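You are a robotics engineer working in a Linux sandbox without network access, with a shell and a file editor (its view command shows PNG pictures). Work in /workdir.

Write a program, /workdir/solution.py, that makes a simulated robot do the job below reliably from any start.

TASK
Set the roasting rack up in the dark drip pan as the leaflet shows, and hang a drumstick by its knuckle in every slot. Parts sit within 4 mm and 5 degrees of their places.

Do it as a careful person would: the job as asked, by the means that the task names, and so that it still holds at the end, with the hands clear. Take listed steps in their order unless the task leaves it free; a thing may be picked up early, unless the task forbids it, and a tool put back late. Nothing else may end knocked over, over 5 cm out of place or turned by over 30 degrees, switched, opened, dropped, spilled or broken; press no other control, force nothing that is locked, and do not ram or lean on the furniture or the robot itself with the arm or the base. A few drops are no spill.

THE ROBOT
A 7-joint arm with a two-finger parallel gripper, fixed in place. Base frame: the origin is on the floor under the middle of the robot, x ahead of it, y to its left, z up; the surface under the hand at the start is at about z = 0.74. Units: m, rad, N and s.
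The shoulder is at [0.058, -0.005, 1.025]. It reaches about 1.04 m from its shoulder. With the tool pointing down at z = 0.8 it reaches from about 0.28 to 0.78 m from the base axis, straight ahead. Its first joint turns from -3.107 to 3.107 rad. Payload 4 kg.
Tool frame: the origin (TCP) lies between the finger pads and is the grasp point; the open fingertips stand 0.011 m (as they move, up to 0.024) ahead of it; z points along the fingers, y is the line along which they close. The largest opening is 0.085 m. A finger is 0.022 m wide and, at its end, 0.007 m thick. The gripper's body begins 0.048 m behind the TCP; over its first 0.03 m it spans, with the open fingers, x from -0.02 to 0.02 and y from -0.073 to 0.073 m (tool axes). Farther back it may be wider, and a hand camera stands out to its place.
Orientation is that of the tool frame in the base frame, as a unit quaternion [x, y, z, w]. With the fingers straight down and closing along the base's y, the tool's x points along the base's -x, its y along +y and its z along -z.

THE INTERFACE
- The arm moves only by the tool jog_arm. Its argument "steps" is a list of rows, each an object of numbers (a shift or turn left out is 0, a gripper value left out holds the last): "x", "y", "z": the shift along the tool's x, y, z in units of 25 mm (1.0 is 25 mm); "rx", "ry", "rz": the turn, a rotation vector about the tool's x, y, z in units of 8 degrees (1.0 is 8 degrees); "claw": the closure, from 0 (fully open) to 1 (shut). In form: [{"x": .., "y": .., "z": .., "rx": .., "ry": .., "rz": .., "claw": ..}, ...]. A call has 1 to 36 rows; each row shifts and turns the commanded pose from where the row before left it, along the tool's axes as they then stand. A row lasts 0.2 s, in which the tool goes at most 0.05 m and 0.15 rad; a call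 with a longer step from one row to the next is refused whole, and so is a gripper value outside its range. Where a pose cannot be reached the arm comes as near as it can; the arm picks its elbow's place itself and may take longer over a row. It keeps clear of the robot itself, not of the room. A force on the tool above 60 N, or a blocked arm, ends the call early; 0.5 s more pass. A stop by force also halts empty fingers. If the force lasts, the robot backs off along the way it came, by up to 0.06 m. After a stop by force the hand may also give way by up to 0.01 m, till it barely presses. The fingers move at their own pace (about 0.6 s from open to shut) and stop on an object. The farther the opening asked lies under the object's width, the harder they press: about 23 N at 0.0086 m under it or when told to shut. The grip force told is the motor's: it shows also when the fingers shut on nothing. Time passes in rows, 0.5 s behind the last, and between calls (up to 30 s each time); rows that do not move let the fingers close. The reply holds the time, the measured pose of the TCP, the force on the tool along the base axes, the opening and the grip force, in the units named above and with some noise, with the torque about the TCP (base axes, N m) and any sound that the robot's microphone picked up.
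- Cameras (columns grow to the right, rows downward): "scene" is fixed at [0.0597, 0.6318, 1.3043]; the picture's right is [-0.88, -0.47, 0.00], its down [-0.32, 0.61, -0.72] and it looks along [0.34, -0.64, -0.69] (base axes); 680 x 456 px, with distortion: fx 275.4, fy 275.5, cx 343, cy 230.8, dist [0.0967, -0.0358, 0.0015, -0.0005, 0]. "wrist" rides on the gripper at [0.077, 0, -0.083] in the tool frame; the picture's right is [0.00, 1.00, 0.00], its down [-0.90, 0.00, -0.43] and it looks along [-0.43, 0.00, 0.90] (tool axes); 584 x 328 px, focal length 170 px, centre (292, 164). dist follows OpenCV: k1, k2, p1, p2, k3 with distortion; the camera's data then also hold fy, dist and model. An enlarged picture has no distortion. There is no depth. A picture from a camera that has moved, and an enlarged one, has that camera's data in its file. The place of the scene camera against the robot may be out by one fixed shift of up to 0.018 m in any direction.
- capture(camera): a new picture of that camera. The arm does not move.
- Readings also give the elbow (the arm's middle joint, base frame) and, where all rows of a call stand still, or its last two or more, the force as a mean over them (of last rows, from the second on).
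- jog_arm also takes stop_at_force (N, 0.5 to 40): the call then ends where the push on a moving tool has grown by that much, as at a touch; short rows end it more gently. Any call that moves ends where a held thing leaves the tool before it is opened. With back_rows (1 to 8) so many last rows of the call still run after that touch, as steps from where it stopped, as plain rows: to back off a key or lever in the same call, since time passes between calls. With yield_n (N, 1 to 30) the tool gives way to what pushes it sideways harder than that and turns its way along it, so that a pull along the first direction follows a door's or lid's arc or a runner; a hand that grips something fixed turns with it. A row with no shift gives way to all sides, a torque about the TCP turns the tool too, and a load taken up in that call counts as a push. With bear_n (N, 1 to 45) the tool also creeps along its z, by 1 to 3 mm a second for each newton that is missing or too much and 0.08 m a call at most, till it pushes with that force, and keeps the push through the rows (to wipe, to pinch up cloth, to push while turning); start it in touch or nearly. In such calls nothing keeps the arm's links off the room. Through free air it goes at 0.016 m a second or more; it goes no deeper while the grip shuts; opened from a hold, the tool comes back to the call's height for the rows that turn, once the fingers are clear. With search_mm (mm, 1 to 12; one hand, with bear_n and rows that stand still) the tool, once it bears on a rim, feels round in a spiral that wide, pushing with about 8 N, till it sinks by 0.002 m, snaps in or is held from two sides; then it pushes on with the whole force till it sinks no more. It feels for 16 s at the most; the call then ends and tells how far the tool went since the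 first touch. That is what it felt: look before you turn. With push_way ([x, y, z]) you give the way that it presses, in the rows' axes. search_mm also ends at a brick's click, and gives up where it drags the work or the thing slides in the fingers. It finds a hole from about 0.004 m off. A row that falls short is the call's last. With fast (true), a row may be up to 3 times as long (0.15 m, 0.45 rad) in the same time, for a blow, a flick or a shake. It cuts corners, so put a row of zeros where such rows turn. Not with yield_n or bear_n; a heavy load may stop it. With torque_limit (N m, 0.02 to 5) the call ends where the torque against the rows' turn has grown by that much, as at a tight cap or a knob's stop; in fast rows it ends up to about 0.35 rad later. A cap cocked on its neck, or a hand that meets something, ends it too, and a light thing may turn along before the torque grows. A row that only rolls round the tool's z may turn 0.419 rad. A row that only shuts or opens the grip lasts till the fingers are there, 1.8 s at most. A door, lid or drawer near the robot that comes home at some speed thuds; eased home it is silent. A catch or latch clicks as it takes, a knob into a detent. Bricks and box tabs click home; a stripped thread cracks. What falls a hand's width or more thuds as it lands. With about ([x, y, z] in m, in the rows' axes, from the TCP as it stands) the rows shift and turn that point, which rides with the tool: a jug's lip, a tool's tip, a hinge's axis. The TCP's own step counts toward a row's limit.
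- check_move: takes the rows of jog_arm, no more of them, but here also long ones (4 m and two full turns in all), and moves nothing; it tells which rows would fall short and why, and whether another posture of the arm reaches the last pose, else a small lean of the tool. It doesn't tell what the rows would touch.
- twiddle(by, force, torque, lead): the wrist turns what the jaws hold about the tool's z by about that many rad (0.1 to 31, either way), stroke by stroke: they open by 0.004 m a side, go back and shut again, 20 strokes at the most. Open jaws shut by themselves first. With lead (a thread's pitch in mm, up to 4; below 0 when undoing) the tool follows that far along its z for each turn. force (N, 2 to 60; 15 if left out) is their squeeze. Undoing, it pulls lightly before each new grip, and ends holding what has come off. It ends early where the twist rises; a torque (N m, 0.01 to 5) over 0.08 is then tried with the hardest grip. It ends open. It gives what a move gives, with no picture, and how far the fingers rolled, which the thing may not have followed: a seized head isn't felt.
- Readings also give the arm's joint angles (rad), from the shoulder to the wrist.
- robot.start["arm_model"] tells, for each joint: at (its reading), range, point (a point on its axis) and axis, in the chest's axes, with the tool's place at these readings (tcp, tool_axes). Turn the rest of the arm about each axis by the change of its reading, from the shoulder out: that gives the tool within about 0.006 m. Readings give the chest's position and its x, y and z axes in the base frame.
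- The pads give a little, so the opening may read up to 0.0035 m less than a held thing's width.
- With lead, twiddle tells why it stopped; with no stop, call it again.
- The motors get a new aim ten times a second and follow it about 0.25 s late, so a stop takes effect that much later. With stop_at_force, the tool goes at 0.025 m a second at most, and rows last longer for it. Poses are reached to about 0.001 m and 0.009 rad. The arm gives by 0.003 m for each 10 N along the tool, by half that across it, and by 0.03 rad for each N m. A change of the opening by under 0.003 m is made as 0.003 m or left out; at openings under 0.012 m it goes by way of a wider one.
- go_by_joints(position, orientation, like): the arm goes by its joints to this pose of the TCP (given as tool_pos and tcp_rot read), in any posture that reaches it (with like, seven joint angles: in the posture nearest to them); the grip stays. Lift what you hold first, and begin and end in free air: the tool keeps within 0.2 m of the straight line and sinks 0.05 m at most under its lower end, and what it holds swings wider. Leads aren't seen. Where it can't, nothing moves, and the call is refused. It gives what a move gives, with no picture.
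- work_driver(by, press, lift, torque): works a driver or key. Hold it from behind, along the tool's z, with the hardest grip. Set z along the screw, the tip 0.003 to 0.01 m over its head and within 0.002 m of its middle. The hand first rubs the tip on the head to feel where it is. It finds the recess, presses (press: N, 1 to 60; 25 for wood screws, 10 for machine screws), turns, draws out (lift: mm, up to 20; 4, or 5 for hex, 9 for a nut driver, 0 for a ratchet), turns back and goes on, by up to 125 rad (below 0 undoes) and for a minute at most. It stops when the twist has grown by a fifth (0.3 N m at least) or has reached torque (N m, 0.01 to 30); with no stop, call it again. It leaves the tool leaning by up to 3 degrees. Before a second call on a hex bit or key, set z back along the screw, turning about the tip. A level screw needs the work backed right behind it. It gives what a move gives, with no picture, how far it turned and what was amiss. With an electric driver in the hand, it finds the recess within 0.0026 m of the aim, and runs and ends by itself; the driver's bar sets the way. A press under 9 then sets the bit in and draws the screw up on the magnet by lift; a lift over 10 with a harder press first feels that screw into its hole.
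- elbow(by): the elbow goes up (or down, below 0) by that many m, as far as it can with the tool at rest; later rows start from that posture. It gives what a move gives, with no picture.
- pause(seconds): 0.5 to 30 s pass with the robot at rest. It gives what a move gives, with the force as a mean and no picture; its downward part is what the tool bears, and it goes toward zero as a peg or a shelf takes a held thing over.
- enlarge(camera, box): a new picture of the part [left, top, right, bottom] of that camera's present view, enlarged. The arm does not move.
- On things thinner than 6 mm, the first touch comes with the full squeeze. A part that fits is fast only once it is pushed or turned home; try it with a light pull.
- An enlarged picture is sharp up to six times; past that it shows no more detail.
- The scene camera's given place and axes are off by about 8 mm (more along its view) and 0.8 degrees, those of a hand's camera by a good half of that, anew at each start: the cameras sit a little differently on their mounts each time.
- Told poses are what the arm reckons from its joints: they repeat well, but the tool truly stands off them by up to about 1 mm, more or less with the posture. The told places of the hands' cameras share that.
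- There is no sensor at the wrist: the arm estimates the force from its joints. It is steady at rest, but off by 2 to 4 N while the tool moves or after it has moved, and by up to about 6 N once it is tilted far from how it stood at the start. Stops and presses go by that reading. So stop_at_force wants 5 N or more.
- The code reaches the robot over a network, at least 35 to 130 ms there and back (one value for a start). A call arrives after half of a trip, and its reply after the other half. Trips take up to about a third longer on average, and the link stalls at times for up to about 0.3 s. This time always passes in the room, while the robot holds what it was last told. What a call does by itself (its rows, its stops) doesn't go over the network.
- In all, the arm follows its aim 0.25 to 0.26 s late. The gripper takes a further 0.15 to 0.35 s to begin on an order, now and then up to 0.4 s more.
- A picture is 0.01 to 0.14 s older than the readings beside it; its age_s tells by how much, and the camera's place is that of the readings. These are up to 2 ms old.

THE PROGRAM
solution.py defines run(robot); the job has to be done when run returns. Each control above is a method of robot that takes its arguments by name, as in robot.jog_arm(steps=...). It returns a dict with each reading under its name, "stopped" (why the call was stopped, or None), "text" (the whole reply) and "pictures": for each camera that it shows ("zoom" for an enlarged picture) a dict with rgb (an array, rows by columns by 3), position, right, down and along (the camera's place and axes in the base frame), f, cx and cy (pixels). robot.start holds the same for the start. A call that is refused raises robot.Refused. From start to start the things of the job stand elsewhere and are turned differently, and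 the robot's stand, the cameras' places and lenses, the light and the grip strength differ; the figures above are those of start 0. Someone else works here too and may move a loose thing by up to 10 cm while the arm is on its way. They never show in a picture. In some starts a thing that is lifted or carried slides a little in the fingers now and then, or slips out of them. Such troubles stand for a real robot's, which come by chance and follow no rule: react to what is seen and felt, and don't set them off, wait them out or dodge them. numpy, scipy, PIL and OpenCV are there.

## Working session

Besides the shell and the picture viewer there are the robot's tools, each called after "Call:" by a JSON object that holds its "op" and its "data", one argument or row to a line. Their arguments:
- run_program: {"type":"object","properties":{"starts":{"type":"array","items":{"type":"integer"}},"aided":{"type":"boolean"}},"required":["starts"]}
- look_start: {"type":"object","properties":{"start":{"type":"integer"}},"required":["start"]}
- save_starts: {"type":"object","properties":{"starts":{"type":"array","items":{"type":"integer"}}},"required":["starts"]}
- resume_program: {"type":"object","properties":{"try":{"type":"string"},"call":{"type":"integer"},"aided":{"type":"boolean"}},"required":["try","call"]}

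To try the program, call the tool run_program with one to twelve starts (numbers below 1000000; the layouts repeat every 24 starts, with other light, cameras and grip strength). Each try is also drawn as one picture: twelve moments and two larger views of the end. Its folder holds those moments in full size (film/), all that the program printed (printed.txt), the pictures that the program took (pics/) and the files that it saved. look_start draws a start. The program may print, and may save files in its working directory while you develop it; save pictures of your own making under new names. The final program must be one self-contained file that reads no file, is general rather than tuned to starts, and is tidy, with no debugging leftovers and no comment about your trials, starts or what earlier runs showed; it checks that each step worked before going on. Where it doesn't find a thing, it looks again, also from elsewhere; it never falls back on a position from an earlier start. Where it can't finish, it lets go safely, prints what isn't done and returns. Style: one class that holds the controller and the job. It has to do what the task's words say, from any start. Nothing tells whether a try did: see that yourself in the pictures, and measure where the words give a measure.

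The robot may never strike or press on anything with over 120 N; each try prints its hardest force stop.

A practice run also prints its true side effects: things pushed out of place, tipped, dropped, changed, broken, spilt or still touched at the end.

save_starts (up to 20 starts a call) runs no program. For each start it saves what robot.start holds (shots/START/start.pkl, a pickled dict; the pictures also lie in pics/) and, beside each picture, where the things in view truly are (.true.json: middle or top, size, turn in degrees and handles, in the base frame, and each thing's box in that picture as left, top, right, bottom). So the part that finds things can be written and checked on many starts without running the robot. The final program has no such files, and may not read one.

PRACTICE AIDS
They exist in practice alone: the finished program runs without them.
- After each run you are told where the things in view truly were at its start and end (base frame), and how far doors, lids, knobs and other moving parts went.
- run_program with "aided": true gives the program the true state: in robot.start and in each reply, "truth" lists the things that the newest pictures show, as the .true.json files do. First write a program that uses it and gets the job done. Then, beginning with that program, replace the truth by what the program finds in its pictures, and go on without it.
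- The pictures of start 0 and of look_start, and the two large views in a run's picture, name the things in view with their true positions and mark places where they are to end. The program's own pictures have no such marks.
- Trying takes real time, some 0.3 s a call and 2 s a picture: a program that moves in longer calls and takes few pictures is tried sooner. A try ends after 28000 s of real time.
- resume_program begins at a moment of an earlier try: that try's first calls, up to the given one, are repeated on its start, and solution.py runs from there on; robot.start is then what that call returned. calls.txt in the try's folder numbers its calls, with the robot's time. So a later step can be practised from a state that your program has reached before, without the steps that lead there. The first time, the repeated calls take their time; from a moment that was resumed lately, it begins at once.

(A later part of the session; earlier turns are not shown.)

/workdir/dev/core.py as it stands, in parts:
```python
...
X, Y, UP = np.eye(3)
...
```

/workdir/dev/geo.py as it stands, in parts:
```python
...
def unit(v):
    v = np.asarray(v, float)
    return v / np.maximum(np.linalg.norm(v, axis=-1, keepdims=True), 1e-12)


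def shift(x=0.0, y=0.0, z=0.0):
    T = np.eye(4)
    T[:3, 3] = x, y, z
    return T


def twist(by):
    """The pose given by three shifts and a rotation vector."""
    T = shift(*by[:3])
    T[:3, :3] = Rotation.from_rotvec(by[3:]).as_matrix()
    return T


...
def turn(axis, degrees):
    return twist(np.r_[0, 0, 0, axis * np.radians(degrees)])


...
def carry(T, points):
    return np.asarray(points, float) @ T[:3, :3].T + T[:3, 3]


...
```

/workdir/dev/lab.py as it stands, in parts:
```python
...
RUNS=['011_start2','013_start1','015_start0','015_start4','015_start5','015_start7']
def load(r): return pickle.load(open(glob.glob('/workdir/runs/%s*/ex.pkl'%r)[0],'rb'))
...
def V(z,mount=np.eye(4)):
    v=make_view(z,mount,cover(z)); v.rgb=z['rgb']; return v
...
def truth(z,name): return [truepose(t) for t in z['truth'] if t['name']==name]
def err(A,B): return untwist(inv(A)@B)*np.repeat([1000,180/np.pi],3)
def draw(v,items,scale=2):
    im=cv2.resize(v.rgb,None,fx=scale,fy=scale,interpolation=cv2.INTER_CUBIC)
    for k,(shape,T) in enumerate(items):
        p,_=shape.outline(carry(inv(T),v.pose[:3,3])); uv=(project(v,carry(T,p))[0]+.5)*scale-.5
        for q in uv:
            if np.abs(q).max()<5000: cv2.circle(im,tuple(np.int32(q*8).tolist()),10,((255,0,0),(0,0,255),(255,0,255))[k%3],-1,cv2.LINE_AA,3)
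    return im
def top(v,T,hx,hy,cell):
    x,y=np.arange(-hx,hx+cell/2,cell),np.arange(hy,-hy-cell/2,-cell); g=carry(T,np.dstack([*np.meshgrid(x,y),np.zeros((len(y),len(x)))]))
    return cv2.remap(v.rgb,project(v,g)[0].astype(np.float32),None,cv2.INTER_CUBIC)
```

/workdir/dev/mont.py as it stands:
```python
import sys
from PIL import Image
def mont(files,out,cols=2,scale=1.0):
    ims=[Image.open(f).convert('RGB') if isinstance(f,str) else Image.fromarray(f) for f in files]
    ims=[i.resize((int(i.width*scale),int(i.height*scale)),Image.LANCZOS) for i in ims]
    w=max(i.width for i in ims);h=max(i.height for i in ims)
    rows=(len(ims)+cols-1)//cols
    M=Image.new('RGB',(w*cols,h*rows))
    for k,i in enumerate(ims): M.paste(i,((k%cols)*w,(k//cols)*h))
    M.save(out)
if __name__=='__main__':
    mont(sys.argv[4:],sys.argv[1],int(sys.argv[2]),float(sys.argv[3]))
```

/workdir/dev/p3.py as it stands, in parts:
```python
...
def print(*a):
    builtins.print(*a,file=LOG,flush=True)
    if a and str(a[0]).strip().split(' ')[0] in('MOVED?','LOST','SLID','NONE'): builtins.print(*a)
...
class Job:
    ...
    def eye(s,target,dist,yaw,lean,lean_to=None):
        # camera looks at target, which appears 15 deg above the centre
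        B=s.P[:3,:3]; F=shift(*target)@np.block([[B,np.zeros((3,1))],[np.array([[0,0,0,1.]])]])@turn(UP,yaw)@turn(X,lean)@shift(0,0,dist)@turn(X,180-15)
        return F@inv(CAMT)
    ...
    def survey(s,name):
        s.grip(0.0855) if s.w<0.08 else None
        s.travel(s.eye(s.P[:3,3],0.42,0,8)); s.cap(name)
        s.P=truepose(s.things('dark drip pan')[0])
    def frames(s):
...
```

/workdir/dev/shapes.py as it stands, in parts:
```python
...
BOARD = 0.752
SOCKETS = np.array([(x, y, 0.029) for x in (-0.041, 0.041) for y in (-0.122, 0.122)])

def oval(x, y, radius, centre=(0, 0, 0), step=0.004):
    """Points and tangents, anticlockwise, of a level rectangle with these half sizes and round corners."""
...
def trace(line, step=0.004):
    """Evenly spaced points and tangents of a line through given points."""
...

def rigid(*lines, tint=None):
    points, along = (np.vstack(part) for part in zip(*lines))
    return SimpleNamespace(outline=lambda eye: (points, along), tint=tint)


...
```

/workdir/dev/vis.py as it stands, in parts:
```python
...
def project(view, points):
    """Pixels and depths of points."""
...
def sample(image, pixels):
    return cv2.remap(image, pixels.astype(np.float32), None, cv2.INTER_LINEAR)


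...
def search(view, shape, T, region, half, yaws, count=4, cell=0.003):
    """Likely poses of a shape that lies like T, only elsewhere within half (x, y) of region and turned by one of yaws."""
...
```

View /workdir/m1.png

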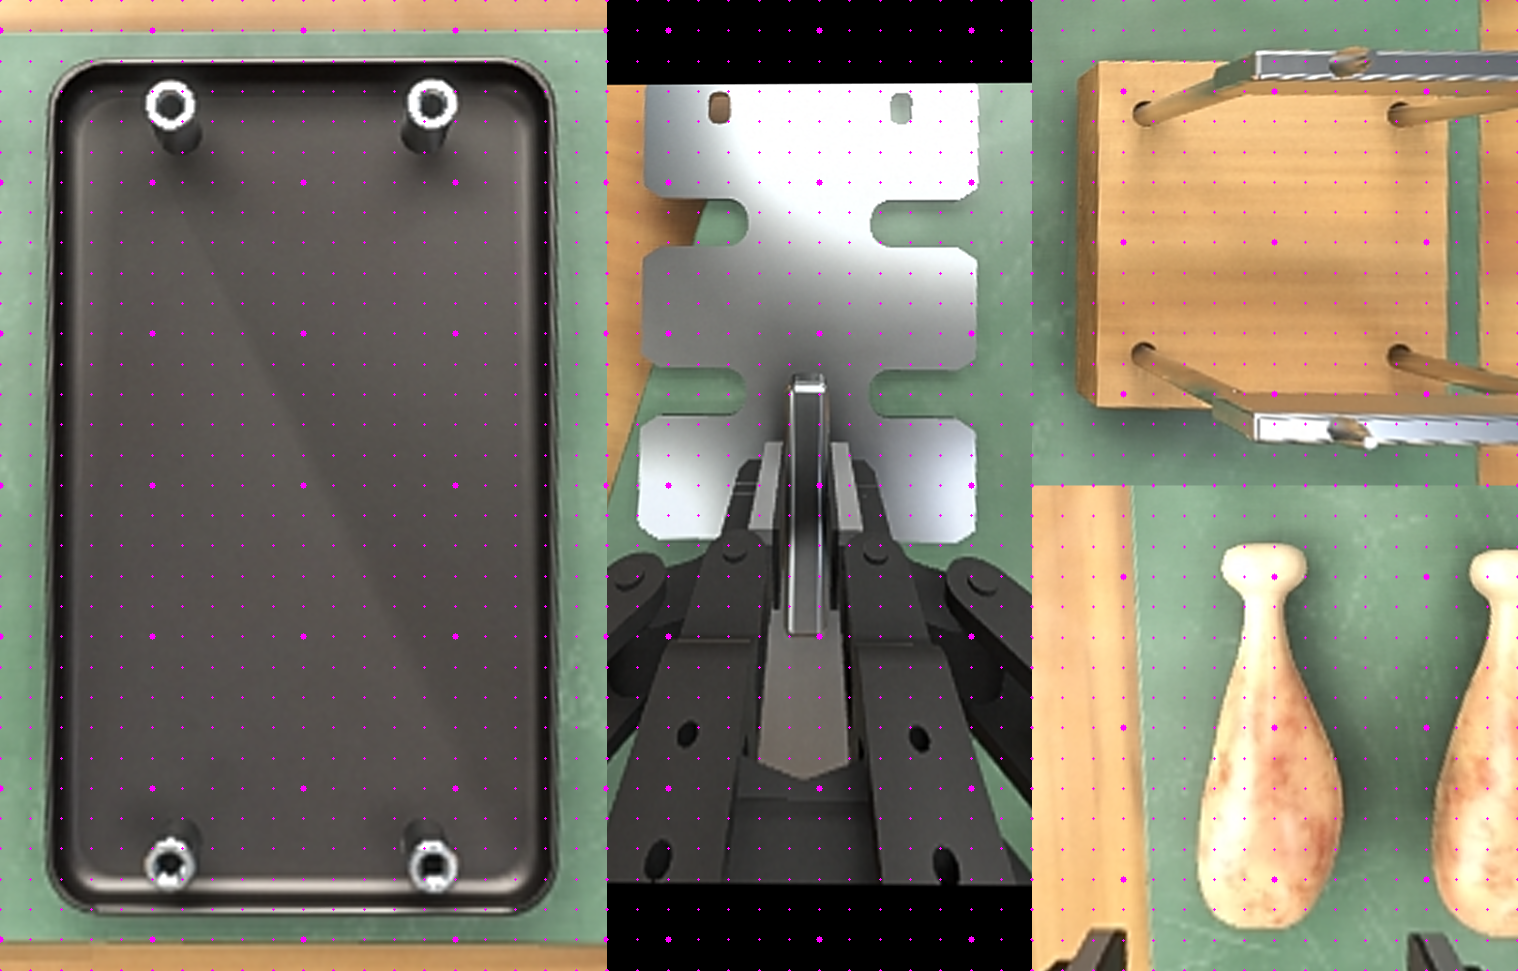

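```bash
cd /workdir; cat > /tmp/cal.py <<'E'
exec(open('/workdir/dev/lab.py').read())
RING=rigid(oval(.008,.008,.008,step=.0015),tint=(1,1,1))
def socket(v,T):
    c=np.arange(-32,33)*.0005; g=carry(T,np.dstack([*np.meshgrid(c,c),np.zeros((65,65))]))
    im=np.log(sample(v.image,project(v,g)[0]).mean(2)+40); r=np.hypot(*np.meshgrid(c,c))[12:-12,12:-12]
    s=cv2.matchTemplate(im,np.float32((r>.0045)&(r<.008)),cv2.TM_CCOEFF_NORMED); _,sc,_,(x,y)=cv2.minMaxLoc(s)
    T0=T@shift((x-12)*.0005,(y-12)*.0005); B,s2=fit([v],RING,T0,(1,1,0,0,0,0),(.002,.0015,.0015))
    return project(v,B[None,:3,3])[0][0],sc,s2,project(v,T0[None,:3,3])[0][0]
data={}
for r in RUNS:
    D=load(r); Pt=truth(D['ov0'],'dark drip pan')[0]; v=V(D['ov0'])
    P=search(v,RIM,shift(0,0,BOARD),shift(.5,.25,0),(.3,.3),np.arange(-135,45,3.))[0][0]; obs=[]; vs=[V(D['cal%d'%k]) for k in range(5)]; sc=[]
    for v in vs:
        A,s=fit([v],RIM,P,(8,8,1,.3,.3,2),(.014,.01,.006,.003,.002))
        o=[socket(v,A@shift(*q)) for q in SOCKETS]; obs.append(np.array([a[int(sys.argv[1])] for a in o])); sc+=[a[1:3] for a in o]
    print(r,np.min(sc,0),np.mean(sc,0)); data[r]=(vs,obs,P,Pt)
sp=np.array([5,5,5,.6,.6,.6,50,50,1,.1,.1,10])*np.tile(np.repeat([.001,np.pi/180],3),2)
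def res(x,r,S):
    vs,obs,P,_=data[r]; m,p=twist((x*sp)[:6]),P@twist((x*sp)[6:]); out=[]
    for v,o in zip(vs,obs): v.pose=v.told@m; out.append((project(v,carry(p,S))[0]-o).ravel()/.4)
    return np.r_[np.concatenate(out),x]
def SS(y): return np.array([(a*y[0],b*y[1],y[2]) for a in(-1,1) for b in(-1,1)])/1000
o=least_squares(lambda y:np.concatenate([res(y[3+12*i:15+12*i],r,SS(y)) for i,r in enumerate(RUNS)]),np.r_[41,122,29,np.zeros(12*len(RUNS))]); print('sockets',o.x[:3])
M={}
for i,r in enumerate(RUNS):
    y=o.x[3+12*i:15+12*i]; x=y*sp; P,Pt=data[r][2:]; e=res(y,r,SS(o.x))[:-12]*.4
    print(r,'mount',err(np.eye(4),twist(x[:6])),'pan',err(Pt,P@twist(x[6:])),'rms px %.2f'%np.sqrt(np.mean(e**2))); M[r]=(twist(x[:6]),P@twist(x[6:]))
print(e.reshape(5,8))
pickle.dump(M,open('/workdir/dev/mounts.pkl','wb'))
E
python /tmp/cal.py 3; python /tmp/cal.py 0
```

```text
011_start2 [0.69 0.94] [0.79 0.99]
013_start1 [0.68 0.82] [0.75 0.97]
015_start0 [0.7  0.94] [0.77 0.99]
015_start4 [0.69 0.88] [0.75 0.97]
015_start5 [0.7  0.88] [0.79 0.99]
015_start7 [0.62 0.91] [0.74 0.99]
sockets [ 42.19 122.47  29.41]
011_start2 mount [-4.59  0.42 -6.1  -0.07 -0.11 -0.02] pan [-0.2   0.93  0.43  0.03  0.02  0.55] rms px 0.17
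013_start1 mount [-1.29 -3.79  4.22 -0.04  0.32 -0.07] pan [ 0.01  1.49 -0.61  0.06 -0.02  0.15] rms px 0.27
015_start0 mount [-1.77 -2.94 -1.61 -0.27 -0.25  0.44] pan [ 0.1   0.76  0.32  0.04  0.01 -0.57] rms px 0.25
015_start4 mount [-2.21  4.61  4.4  -0.36  0.12  0.02] pan [-0.43  0.08  0.39 -0.03 -0.01  0.02] rms px 0.34
015_start5 mount [-1.2  -0.69  0.87 -0.67 -0.05 -0.3 ] pan [-0.45  0.53 -0.71 -0.03  0.01  0.07] rms px 0.38
015_start7 mount [-3.82  1.92 -0.38 -0.13 -0.05 -0.14] pan [ 1.81  0.93  0.17 -0.03 -0.06  0.12] rms px 0.26
[[-0.05  0.64  0.11 -0.09 -0.11 -0.06 -0.25  0.34]
 [ 0.    0.08 -0.09  0.1   0.29  0.02  0.11 -0.72]
 [-0.26  0.15  0.21 -0.41  0.24  0.06 -0.1   0.27]
 [-0.33 -0.04  0.32 -0.13 -0.1   0.2   0.52 -0.32]
 [-0.07  0.25 -0.19  0.03  0.19  0.   -0.42 -0.19]]
011_start2 [0.69 0.94] [0.79 0.99]
013_start1 [0.68 0.82] [0.75 0.97]
015_start0 [0.7  0.94] [0.77 0.99]
015_start4 [0.69 0.88] [0.75 0.97]
015_start5 [0.7  0.88] [0.79 0.99]
015_start7 [0.62 0.91] [0.74 0.99]
sockets [ 42.21 122.59  29.52]
011_start2 mount [-4.67  0.31 -5.84 -0.08 -0.1  -0.03] pan [-0.13  0.92  0.27  0.04  0.01  0.55] rms px 0.17
013_start1 mount [-1.82 -4.23  4.17 -0.13  0.46 -0.25] pan [-0.03  1.39 -0.44  0.07 -0.02  0.36] rms px 0.21
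015_start0 mount [-2.07 -2.75 -1.35 -0.23 -0.18  0.34] pan [ 0.15  0.77  0.19  0.05  0.01 -0.47] rms px 0.20
015_start4 mount [-3.15  4.27  4.32 -0.43  0.29  0.01] pan [-0.49 -0.03  0.38  0.02 -0.    0.07] rms px 0.31
015_start5 mount [-0.04 -0.72  0.82 -0.68 -0.19 -0.48] pan [-0.38  0.49 -0.61  0.    0.03  0.23] rms px 0.33
015_start7 mount [-3.68  1.65 -0.49 -0.2  -0.07 -0.15] pan [ 1.8   0.83  0.21  0.02 -0.05  0.12] rms px 0.25
[[-0.06  0.51  0.05  0.09 -0.13 -0.02 -0.14  0.28]
 [-0.12 -0.05  0.05 -0.05  0.47 -0.18 -0.1  -0.34]
 [-0.71 -0.    0.31 -0.09  0.35  0.13  0.16  0.09]
 [-0.4  -0.14  0.47  0.01 -0.17 -0.05  0.46 -0.15]
 [ 0.04  0.16 -0.22  0.01  0.09  0.11 -0.38 -0.15]]
```

```bash
cd /workdir; cat > /tmp/a.py <<'E'
exec(open('/workdir/dev/lab.py').read())
D=load('015_start5')
for a,b in(('dab0','dabz0'),('dab5','dabz5'),('fpre0','fprez0')):
    A,B=D[a],D[b]; k=B['f']/A['f']; print(A['f'],A['cx'],A['cy'],B['f'],B['cx'],B['cy'])
    for H in(0,.5):
        u,v=np.meshgrid(np.arange(584.),np.arange(328.)); m=np.dstack([(u-B['cx']+H)/k+A['cx']-H,(v-B['cy']+H)/k+A['cy']-H]).astype(np.float32)
        up=cv2.remap(np.float32(A['rgb']).mean(2),m,None,cv2.INTER_CUBIC); z=cv2.GaussianBlur(np.float32(B['rgb']).mean(2),(0,0),k*.5)
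        w=np.eye(2,3,dtype=np.float32); _,w=cv2.findTransformECC(z,up,w,cv2.MOTION_TRANSLATION); print(H,w[:,2])
M=pickle.load(open('/workdir/dev/mounts.pkl','rb')); r='015_start5'; m,P=M[r]
def grid(im,hx,hy,cell):
    for x in np.arange(-np.floor(hx*100),np.floor(hx*100)+1)/100:
        for y in np.arange(-np.floor(hy*100),np.floor(hy*100)+1)/100: cv2.circle(im,(int(round((x+hx)/cell)),int(round((hy-y)/cell))),1 if (round(x*100)%5 or round(y*100)%5) else 3,(255,0,255),-1)
    return im
z=D['pprez']; L=truth(z,'slotted steel plate')[0]; b=grid(top(V(z,m),L@shift(0,.07,0),.07,.08,.000166),.07,.08,.000166)
z=D['dup0']; d=min(truth(z,'chicken drumstick'),key=lambda d:np.linalg.norm(d[:3,3]-z['T'][:3,3])); e=grid(top(V(z,m),d@turn(X,90)@shift(0,-.06,0)@turn(Y,180),.04,.08,.000166),.04,.08,.000166)
z=D['dpre4']; d=min(truth(z,'chicken drumstick'),key=lambda d:np.linalg.norm(d[:3,3]-z['T'][:3,3])); f=grid(top(V(z,m),d@turn(X,90)@shift(0,-.06,0)@turn(Y,180),.04,.08,.000166),.04,.08,.000166)
cv2.imwrite('/workdir/m1.png',np.hstack([b,e,f])[...,::-1])
E
python /tmp/a.py
```

```text
169.7 292.0 164.0 424.6 292.0 300.7
0 [-0.89 -1.08]
0.5 [-0.15 -0.35]
169.7 292.0 164.0 424.6 292.0 300.7
0 [-0.57 -0.17]
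0.5 [0.15 0.54]
169.7 292.0 164.0 293.4 293.0 229.6
0 [-0.23 -0.01]
0.5 [0.13 0.34]
```

View /workdir/m1.png

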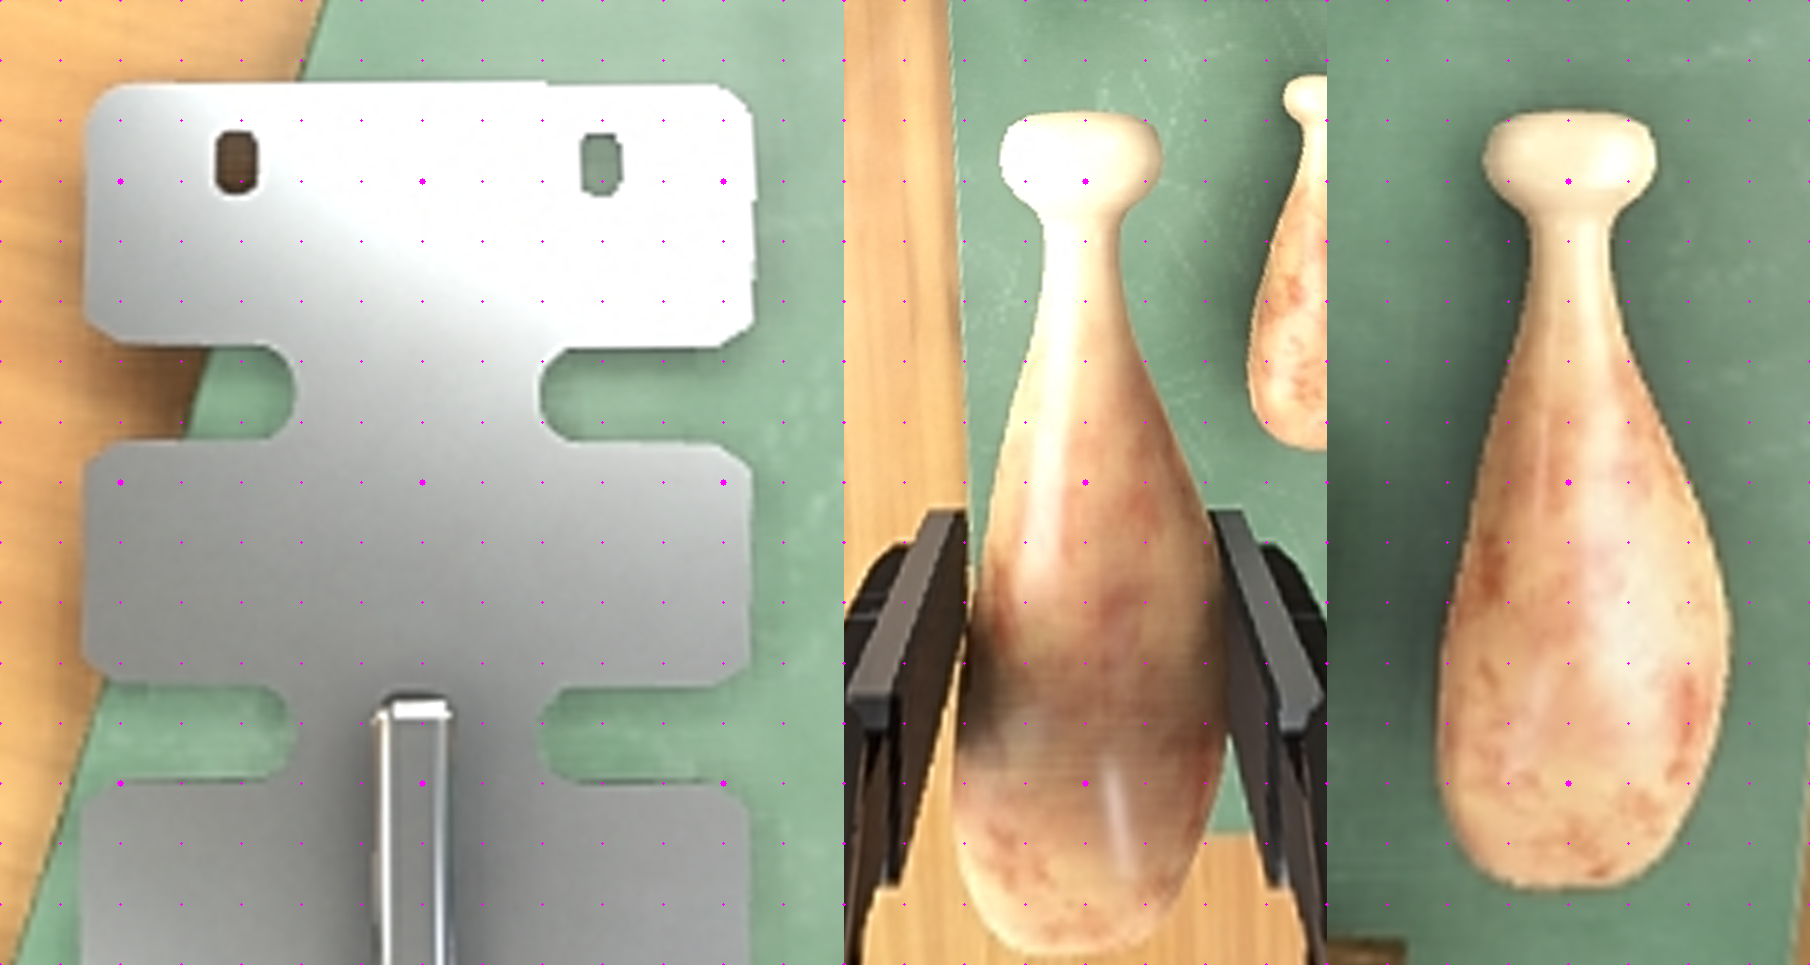

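```bash
cd /workdir; python - <<'E'
s=open('dev/shapes.py').read()
s=s.replace("[(x, y, 0.029) for x in (-0.041, 0.041) for y in (-0.122, 0.122)]","[(x, y, 0.0295) for x in (-0.042, 0.042) for y in (-0.122, 0.122)]")
s+='''
SLOTS = (0.084, 0.028, -0.028, -0.084)


def plate_edge(side):
    line = [(0, -0.135), (0.047, -0.135), (0.0527, -0.1327), (0.055, -0.127)]
    for y in sorted(SLOTS):
        end = [(0.028 - 0.008 * np.sin(a), y - 0.008 * np.cos(a)) for a in np.linspace(0, np.pi, 9)]
        line += [(0.055, y - 0.012), (0.049, y - 0.008), *end, (0.049, y + 0.008), (0.055, y + 0.012)]
    return trace(side * np.array(line + [(0.055, 0.127), (0.0527, 0.1327), (0.047, 0.135), (0, 0.135)]))


def box_edges(low, high, eye, step):
    """The edges of a box that the eye sees."""
    ends, lines = np.array([low, high]), []
    facing = np.array([eye < ends[0], eye > ends[1]])
    for k, m, n in itertools.product(range(3), (0, 1), (0, 1)):
        i, j = (k + 1) % 3, (k + 2) % 3
        if facing[m, i] or facing[n, j]:
            line = ends.copy()
            line[:, i], line[:, j] = ends[m, i], ends[n, j]
            lines.append(trace(line, step))
    return lines


def stand_outline(eye):
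    holes = [oval(0.004, 0.004, 0.004, (x, y, 0), 0.003) for x in (-0.042, 0.042) for y in (-0.04, 0.04)]
    return joined(*box_edges((-0.0575, -0.0575, -0.03), (0.0575, 0.0575, 0), eye, 0.005), *holes)


def frame_outline(eye):
    lines = box_edges((-0.049, -0.0035, -0.025), (0.049, 0.0035, 0), eye, 0.003)
    for x, side in itertools.product((-0.042, 0.042), (-1, 1)):
        foot = (x, 0, 0) + side * 0.003 * unit(np.cross(UP, eye - (x, 0, 0)))
        lines.append(trace([foot - 0.03 * UP, foot - 0.095 * UP], 0.005))
    return joined(*lines)


# A drumstick hangs from the origin. Depth, half width (x), half thickness (y) and the bend of its middle line (x).
DRUM = np.array([(0, 4, 3, 0), (1, 9, 7, 0), (4, 12.2, 9.4, 0), (8.5, 13.4, 10.2, 0), (13, 11.5, 9, 0), (17, 7.2, 6.8, 0), (23, 6.4, 6.2, 0),
                 (34, 7.6, 7.2, .3), (42, 10, 9.2, .8), (51, 13.5, 12.2, 1.5), (59, 17, 15, 2.2), (68, 20, 17.8, 2.8), (77, 22.2, 19.5, 2.8), (85, 23.2, 20.5, 2),
                 (93, 23.2, 20.5, 1), (101, 22.5, 20, 0), (108, 21, 18.5, -.8), (114, 18.5, 16.5, -1), (120, 13, 11.5, -1), (123, 5, 4.5, -1)]) / 1000


def drum_outline(eye, down_to=0.123):
    rings, slope = trace(DRUM[:, :2], 0.0015)
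    d, a = rings[rings[:, 0] < down_to, :2].T
    b, c = (np.interp(d, DRUM[:, 0], DRUM[:, k]) for k in (2, 3))
    flare = slope[:len(d), 1] / slope[:len(d), 0] / a
    facing = (c - eye[0]) / a - 1j * eye[1] / b
    cosine = (flare * (d + eye[2]) - 1) / np.abs(facing)
    angle = np.angle(facing) + np.outer((1, -1), np.arccos(np.clip(cosine, -1, 1)))
    points = np.stack(np.broadcast_arrays(c + a * np.cos(angle), b * np.sin(angle), -d), -1)
    normals = np.stack(np.broadcast_arrays(np.cos(angle) / a, np.sin(angle) / b, flare), -1)
    points, normals = (v[:, np.abs(cosine) < 1].reshape(-1, 3) for v in (points, normals))
    return points, unit(np.cross(eye - points, normals))


PLATE = rigid(plate_edge(1), plate_edge(-1), *(oval(0.0036, 0.0052, 0.003, (x, y, 0), 0.003) for x in (-0.03, 0.03) for y in (-0.122, 0.122)))
STAND = SimpleNamespace(outline=stand_outline, tint=None)
FRAME = SimpleNamespace(outline=frame_outline, tint=None)
STICK = SimpleNamespace(outline=drum_outline, tint=None)
'''
s=s.replace('''def rigid(*lines, tint=None):
    points, along = (np.vstack(part) for part in zip(*lines))
    return SimpleNamespace(outline=lambda eye: (points, along), tint=tint)''','''def joined(*lines):
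    return tuple(np.vstack(part) for part in zip(*lines))


def rigid(*lines, tint=None):
    return SimpleNamespace(outline=lambda eye: joined(*lines), tint=tint)''')
open('dev/shapes.py','w').write(s)
E
sed -i 's/^def SS(y): return np.array(\[(a\*y\[0\],b\*y\[1\],y\[2\])/def SS(y): return np.array([(a*42,b*122,y[2])/' /tmp/cal.py; python /tmp/cal.py 3 | grep "mount\|sock"
cat > /tmp/a.py <<'E'
exec(open('/workdir/dev/lab.py').read())
M=pickle.load(open('/workdir/dev/mounts.pkl','rb')); ims=[]
for r in RUNS:
    D=load(r); m,P=M[r]; print(r)
    for k in ('ovf1','pprez','pin','pab','pdone','endz'):
        if k not in D: continue
        z=D[k]; v=V(z,m); L=truth(z,'slotted steel plate')
        if not L: continue
        L=L[0]; A,s=fit([v],PLATE,L,(5,5,5,3,3,3)); print('  ',k,err(L,A),round(s,2))
        if r==RUNS[1]: ims.append(draw(v,[(PLATE,A)],1))
mont(ims,'/workdir/m1.png',3,1.1)
E
python /tmp/a.py
```

```text
sockets [604.68 244.4   29.42]
011_start2 mount [-3.53 -0.06 -4.4  -0.07 -0.31  0.06] pan [-0.16  0.93  0.25  0.03  0.03  0.4 ] rms px 0.19
013_start1 mount [-1.34 -4.72  5.05 -0.17  0.38 -0.27] pan [-0.    1.4  -0.38  0.07 -0.    0.33] rms px 0.27
015_start0 mount [-2.42 -3.04 -0.27 -0.23 -0.13  0.39] pan [ 0.14  0.78  0.13  0.07  0.   -0.49] rms px 0.26
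015_start4 mount [-2.59  3.81  5.15 -0.47  0.2   0.07] pan [-0.41 -0.01  0.39  0.03 -0.02 -0.03] rms px 0.32
015_start5 mount [-0.19 -1.37  2.01 -0.73 -0.13 -0.6 ] pan [-0.41  0.54 -0.68 -0.02  0.03  0.34] rms px 0.37
015_start7 mount [-3.86  1.47  0.54 -0.17 -0.08  0.02] pan [ 1.76  0.85  0.29  0.04 -0.03 -0.03] rms px 0.26
011_start2
   ovf1 [-0.15 -0.11  2.93  0.92 -0.52 -0.12] 0.85
   pprez [ 0.41  0.93  1.25  0.07  0.21 -0.09] 1.0
   pin [ 0.93  0.43  1.22  0.08  0.19 -0.1 ] 1.0
   pab [ 0.67 -0.04  0.89  0.38  0.27  0.17] 0.98
   pdone [ 0.65 -0.02  1.76  0.27 -0.11  0.22] 0.95
   endz [-0.46  1.06  1.31 -0.25  0.01 -0.28] 0.88
013_start1
   ovf1 [ 5.66  4.1   6.78  0.23 -0.12 -0.18] 0.83
   pprez [-0.06  0.14  1.33 -0.18  0.61  0.27] 0.97
   pin [-0.1   0.32  1.32  0.12  0.33  0.37] 0.95
   pab [ 0.71  0.55  0.9  -0.14  0.17  0.3 ] 0.9
   pdone [ 0.61  1.42  1.78  0.25 -0.06  0.32] 0.93
   endz [-0.45  0.78  1.47  0.1  -0.14  0.18] 0.79
015_start0
   ovf1 [ 1.92  1.09  1.62 -0.39  0.69 -0.05] 0.9
   pprez [-0.31  0.65  1.94 -0.15 -0.18  0.27] 0.97
   pin [ 0.03  0.89  1.51  0.04 -0.03  0.23] 0.97
   pab [ 0.25  0.71  1.44 -0.05  0.29 -0.01] 0.96
   pdone [ 0.24  0.15  2.34 -0.02  0.09 -0.13] 0.96
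015_start4
   ovf1 [ 1.66 -0.02  0.02  0.52 -0.52  0.02] 0.76
   pprez [-0.98  0.39  2.24 -0.11  0.   -0.06] 0.99
   pin [-0.77  0.06  2.07 -0.06 -0.36 -0.28] 0.96
   pab [-0.85 -0.41  1.73  0.33  0.15 -0.17] 0.9
   pdone [-1.07 -0.14  2.59  0.31  0.19 -0.3 ] 0.87
   endz [ 0.2  -0.01  2.52  0.06  0.16 -0.58] 0.78
015_start5
   ovf1 [-1.08 -1.33  1.15 -0.62  0.69 -0.46] 0.84
   pprez [-1.07  0.71  1.46 -0.39 -0.03 -0.19] 0.99
   pin [-0.24  2.07  1.34 -0.47  0.06 -0.02] 0.99
   pab [-0.33  1.87  0.92  0.11  0.32  0.08] 0.98
   pdone [-0.07  1.35  0.26 -0.45  0.21  0.13] 0.97
   endz [-1.39  0.42  0.6   0.22 -0.3   0.16] 0.81
015_start7
   ovf1 [-4.21  1.61  0.94  0.52 -0.5  -1.01] 0.82
   pprez [ 0.1   1.68  1.58  0.12  0.22 -0.97] 0.93
   pin [-0.87  1.03  2.4   0.34  0.02 -0.49] 0.99
   pab [-1.1  -0.59  1.85  0.07  0.24 -0.49] 0.93
   pdone [-0.4  -0.41  2.37 -0.04  0.27 -0.42] 0.93
   endz [-1.    0.23  2.16 -0.21  0.14 -0.41] 0.76
```

View /workdir/m1.png

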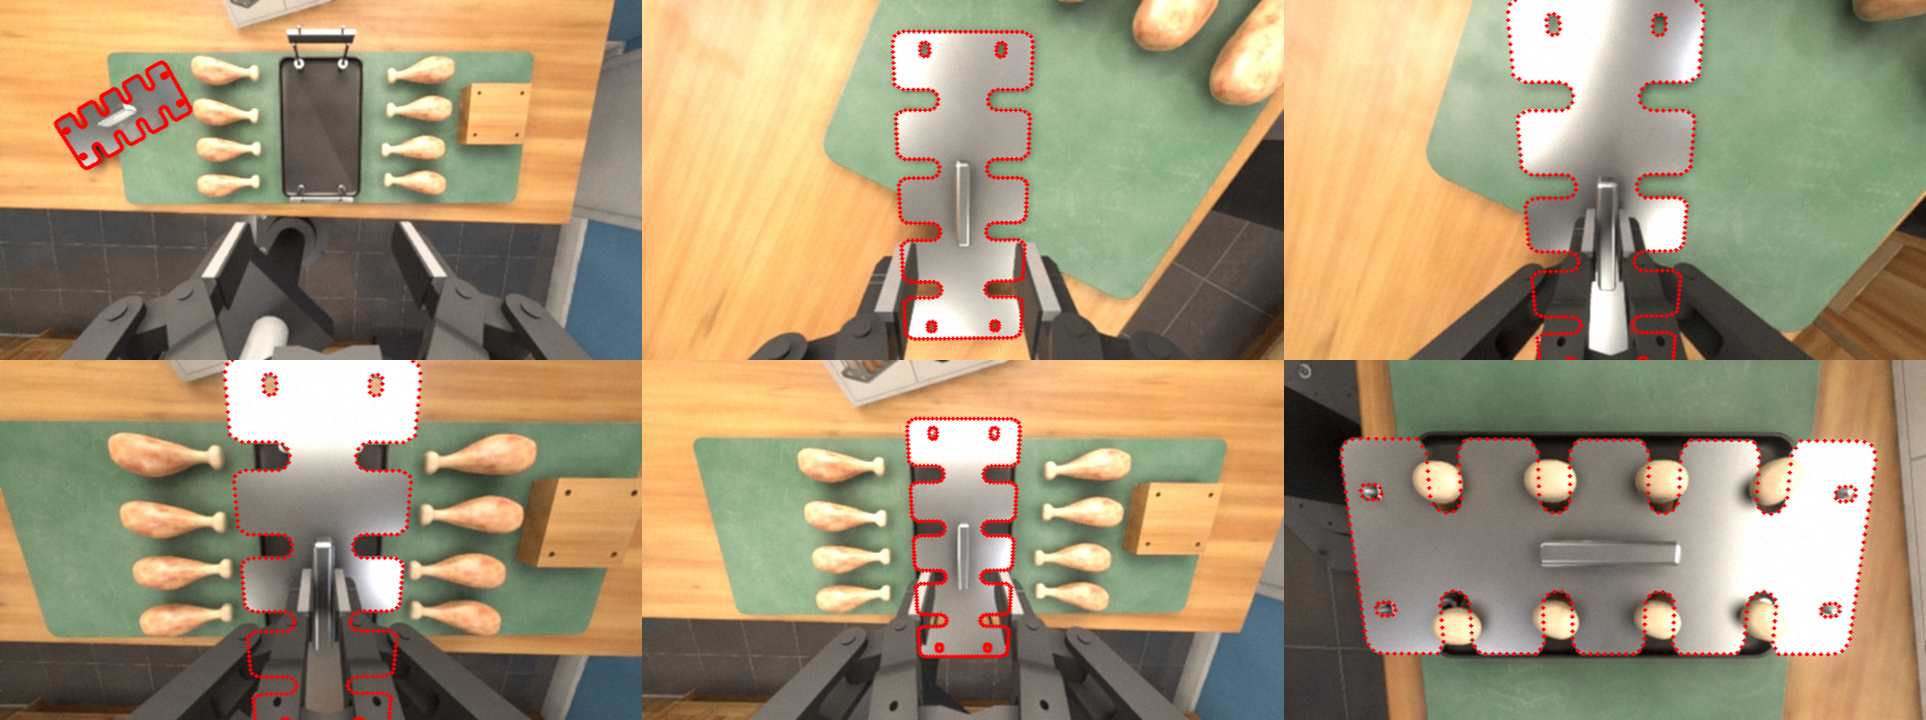

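```bash
cd /workdir; ls -la . dev
```

```text
.:
total 7620
drwxr-xr-x  7 agent agent    4096 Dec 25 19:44 .
drwxr-xr-x 22 root  root     4096 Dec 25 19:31 ..
drwxr-xr-x  2 agent agent    4096 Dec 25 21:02 dev
-rw-r--r--  1 agent agent 1844168 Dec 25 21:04 m1.png
-rw-r--r--  1 agent agent 2604595 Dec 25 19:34 m2.png
-rw-r--r--  1 agent agent 3286314 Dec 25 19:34 m3.png
drwxr-xr-x  2 agent agent    4096 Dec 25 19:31 pics
drwxr-xr-x 25 agent agent    4096 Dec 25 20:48 runs
drwxr-xr-x 14 agent agent    4096 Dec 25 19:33 shots
-rw-r--r--  1 agent agent   21024 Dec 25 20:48 solution.py
drwxr-xr-x  3 agent agent    4096 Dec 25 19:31 start0

dev:
total 128
drwxr-xr-x 2 agent agent  4096 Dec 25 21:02 .
drwxr-xr-x 7 agent agent  4096 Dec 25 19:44 ..
-rw-r--r-- 1 agent agent  1987 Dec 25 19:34 base.py
-rw-r--r-- 1 agent agent  6976 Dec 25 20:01 core.py
-rw-r--r-- 1 agent agent  2007 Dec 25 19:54 ex1.py
-rw-r--r-- 1 agent agent   624 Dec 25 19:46 exh.py
-rw-r--r-- 1 agent agent  1775 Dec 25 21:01 geo.py
-rw-r--r-- 1 agent agent  1723 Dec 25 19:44 kin.py
-rw-r--r-- 1 agent agent  1925 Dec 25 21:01 lab.py
-rw-r--r-- 1 agent agent   570 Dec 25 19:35 mont.py
-rw-r--r-- 1 agent agent  2132 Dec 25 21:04 mounts.pkl
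-rw-r--r-- 1 agent agent   506 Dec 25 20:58 multi.py
-rw-r--r-- 1 agent agent 12171 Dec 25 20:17 p1.py
-rw-r--r-- 1 agent agent 15019 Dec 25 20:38 p2.py
-rw-r--r-- 1 agent agent 14048 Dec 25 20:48 p3.py
-rw-r--r-- 1 agent agent  1851 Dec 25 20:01 plan_test.py
-rw-r--r-- 1 agent agent  5732 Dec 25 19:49 proto.py
-rw-r--r-- 1 agent agent  4799 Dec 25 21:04 shapes.py
-rw-r--r-- 1 agent agent   274 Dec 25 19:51 show.py
-rw-r--r-- 1 agent agent  6737 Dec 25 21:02 vis.py
```

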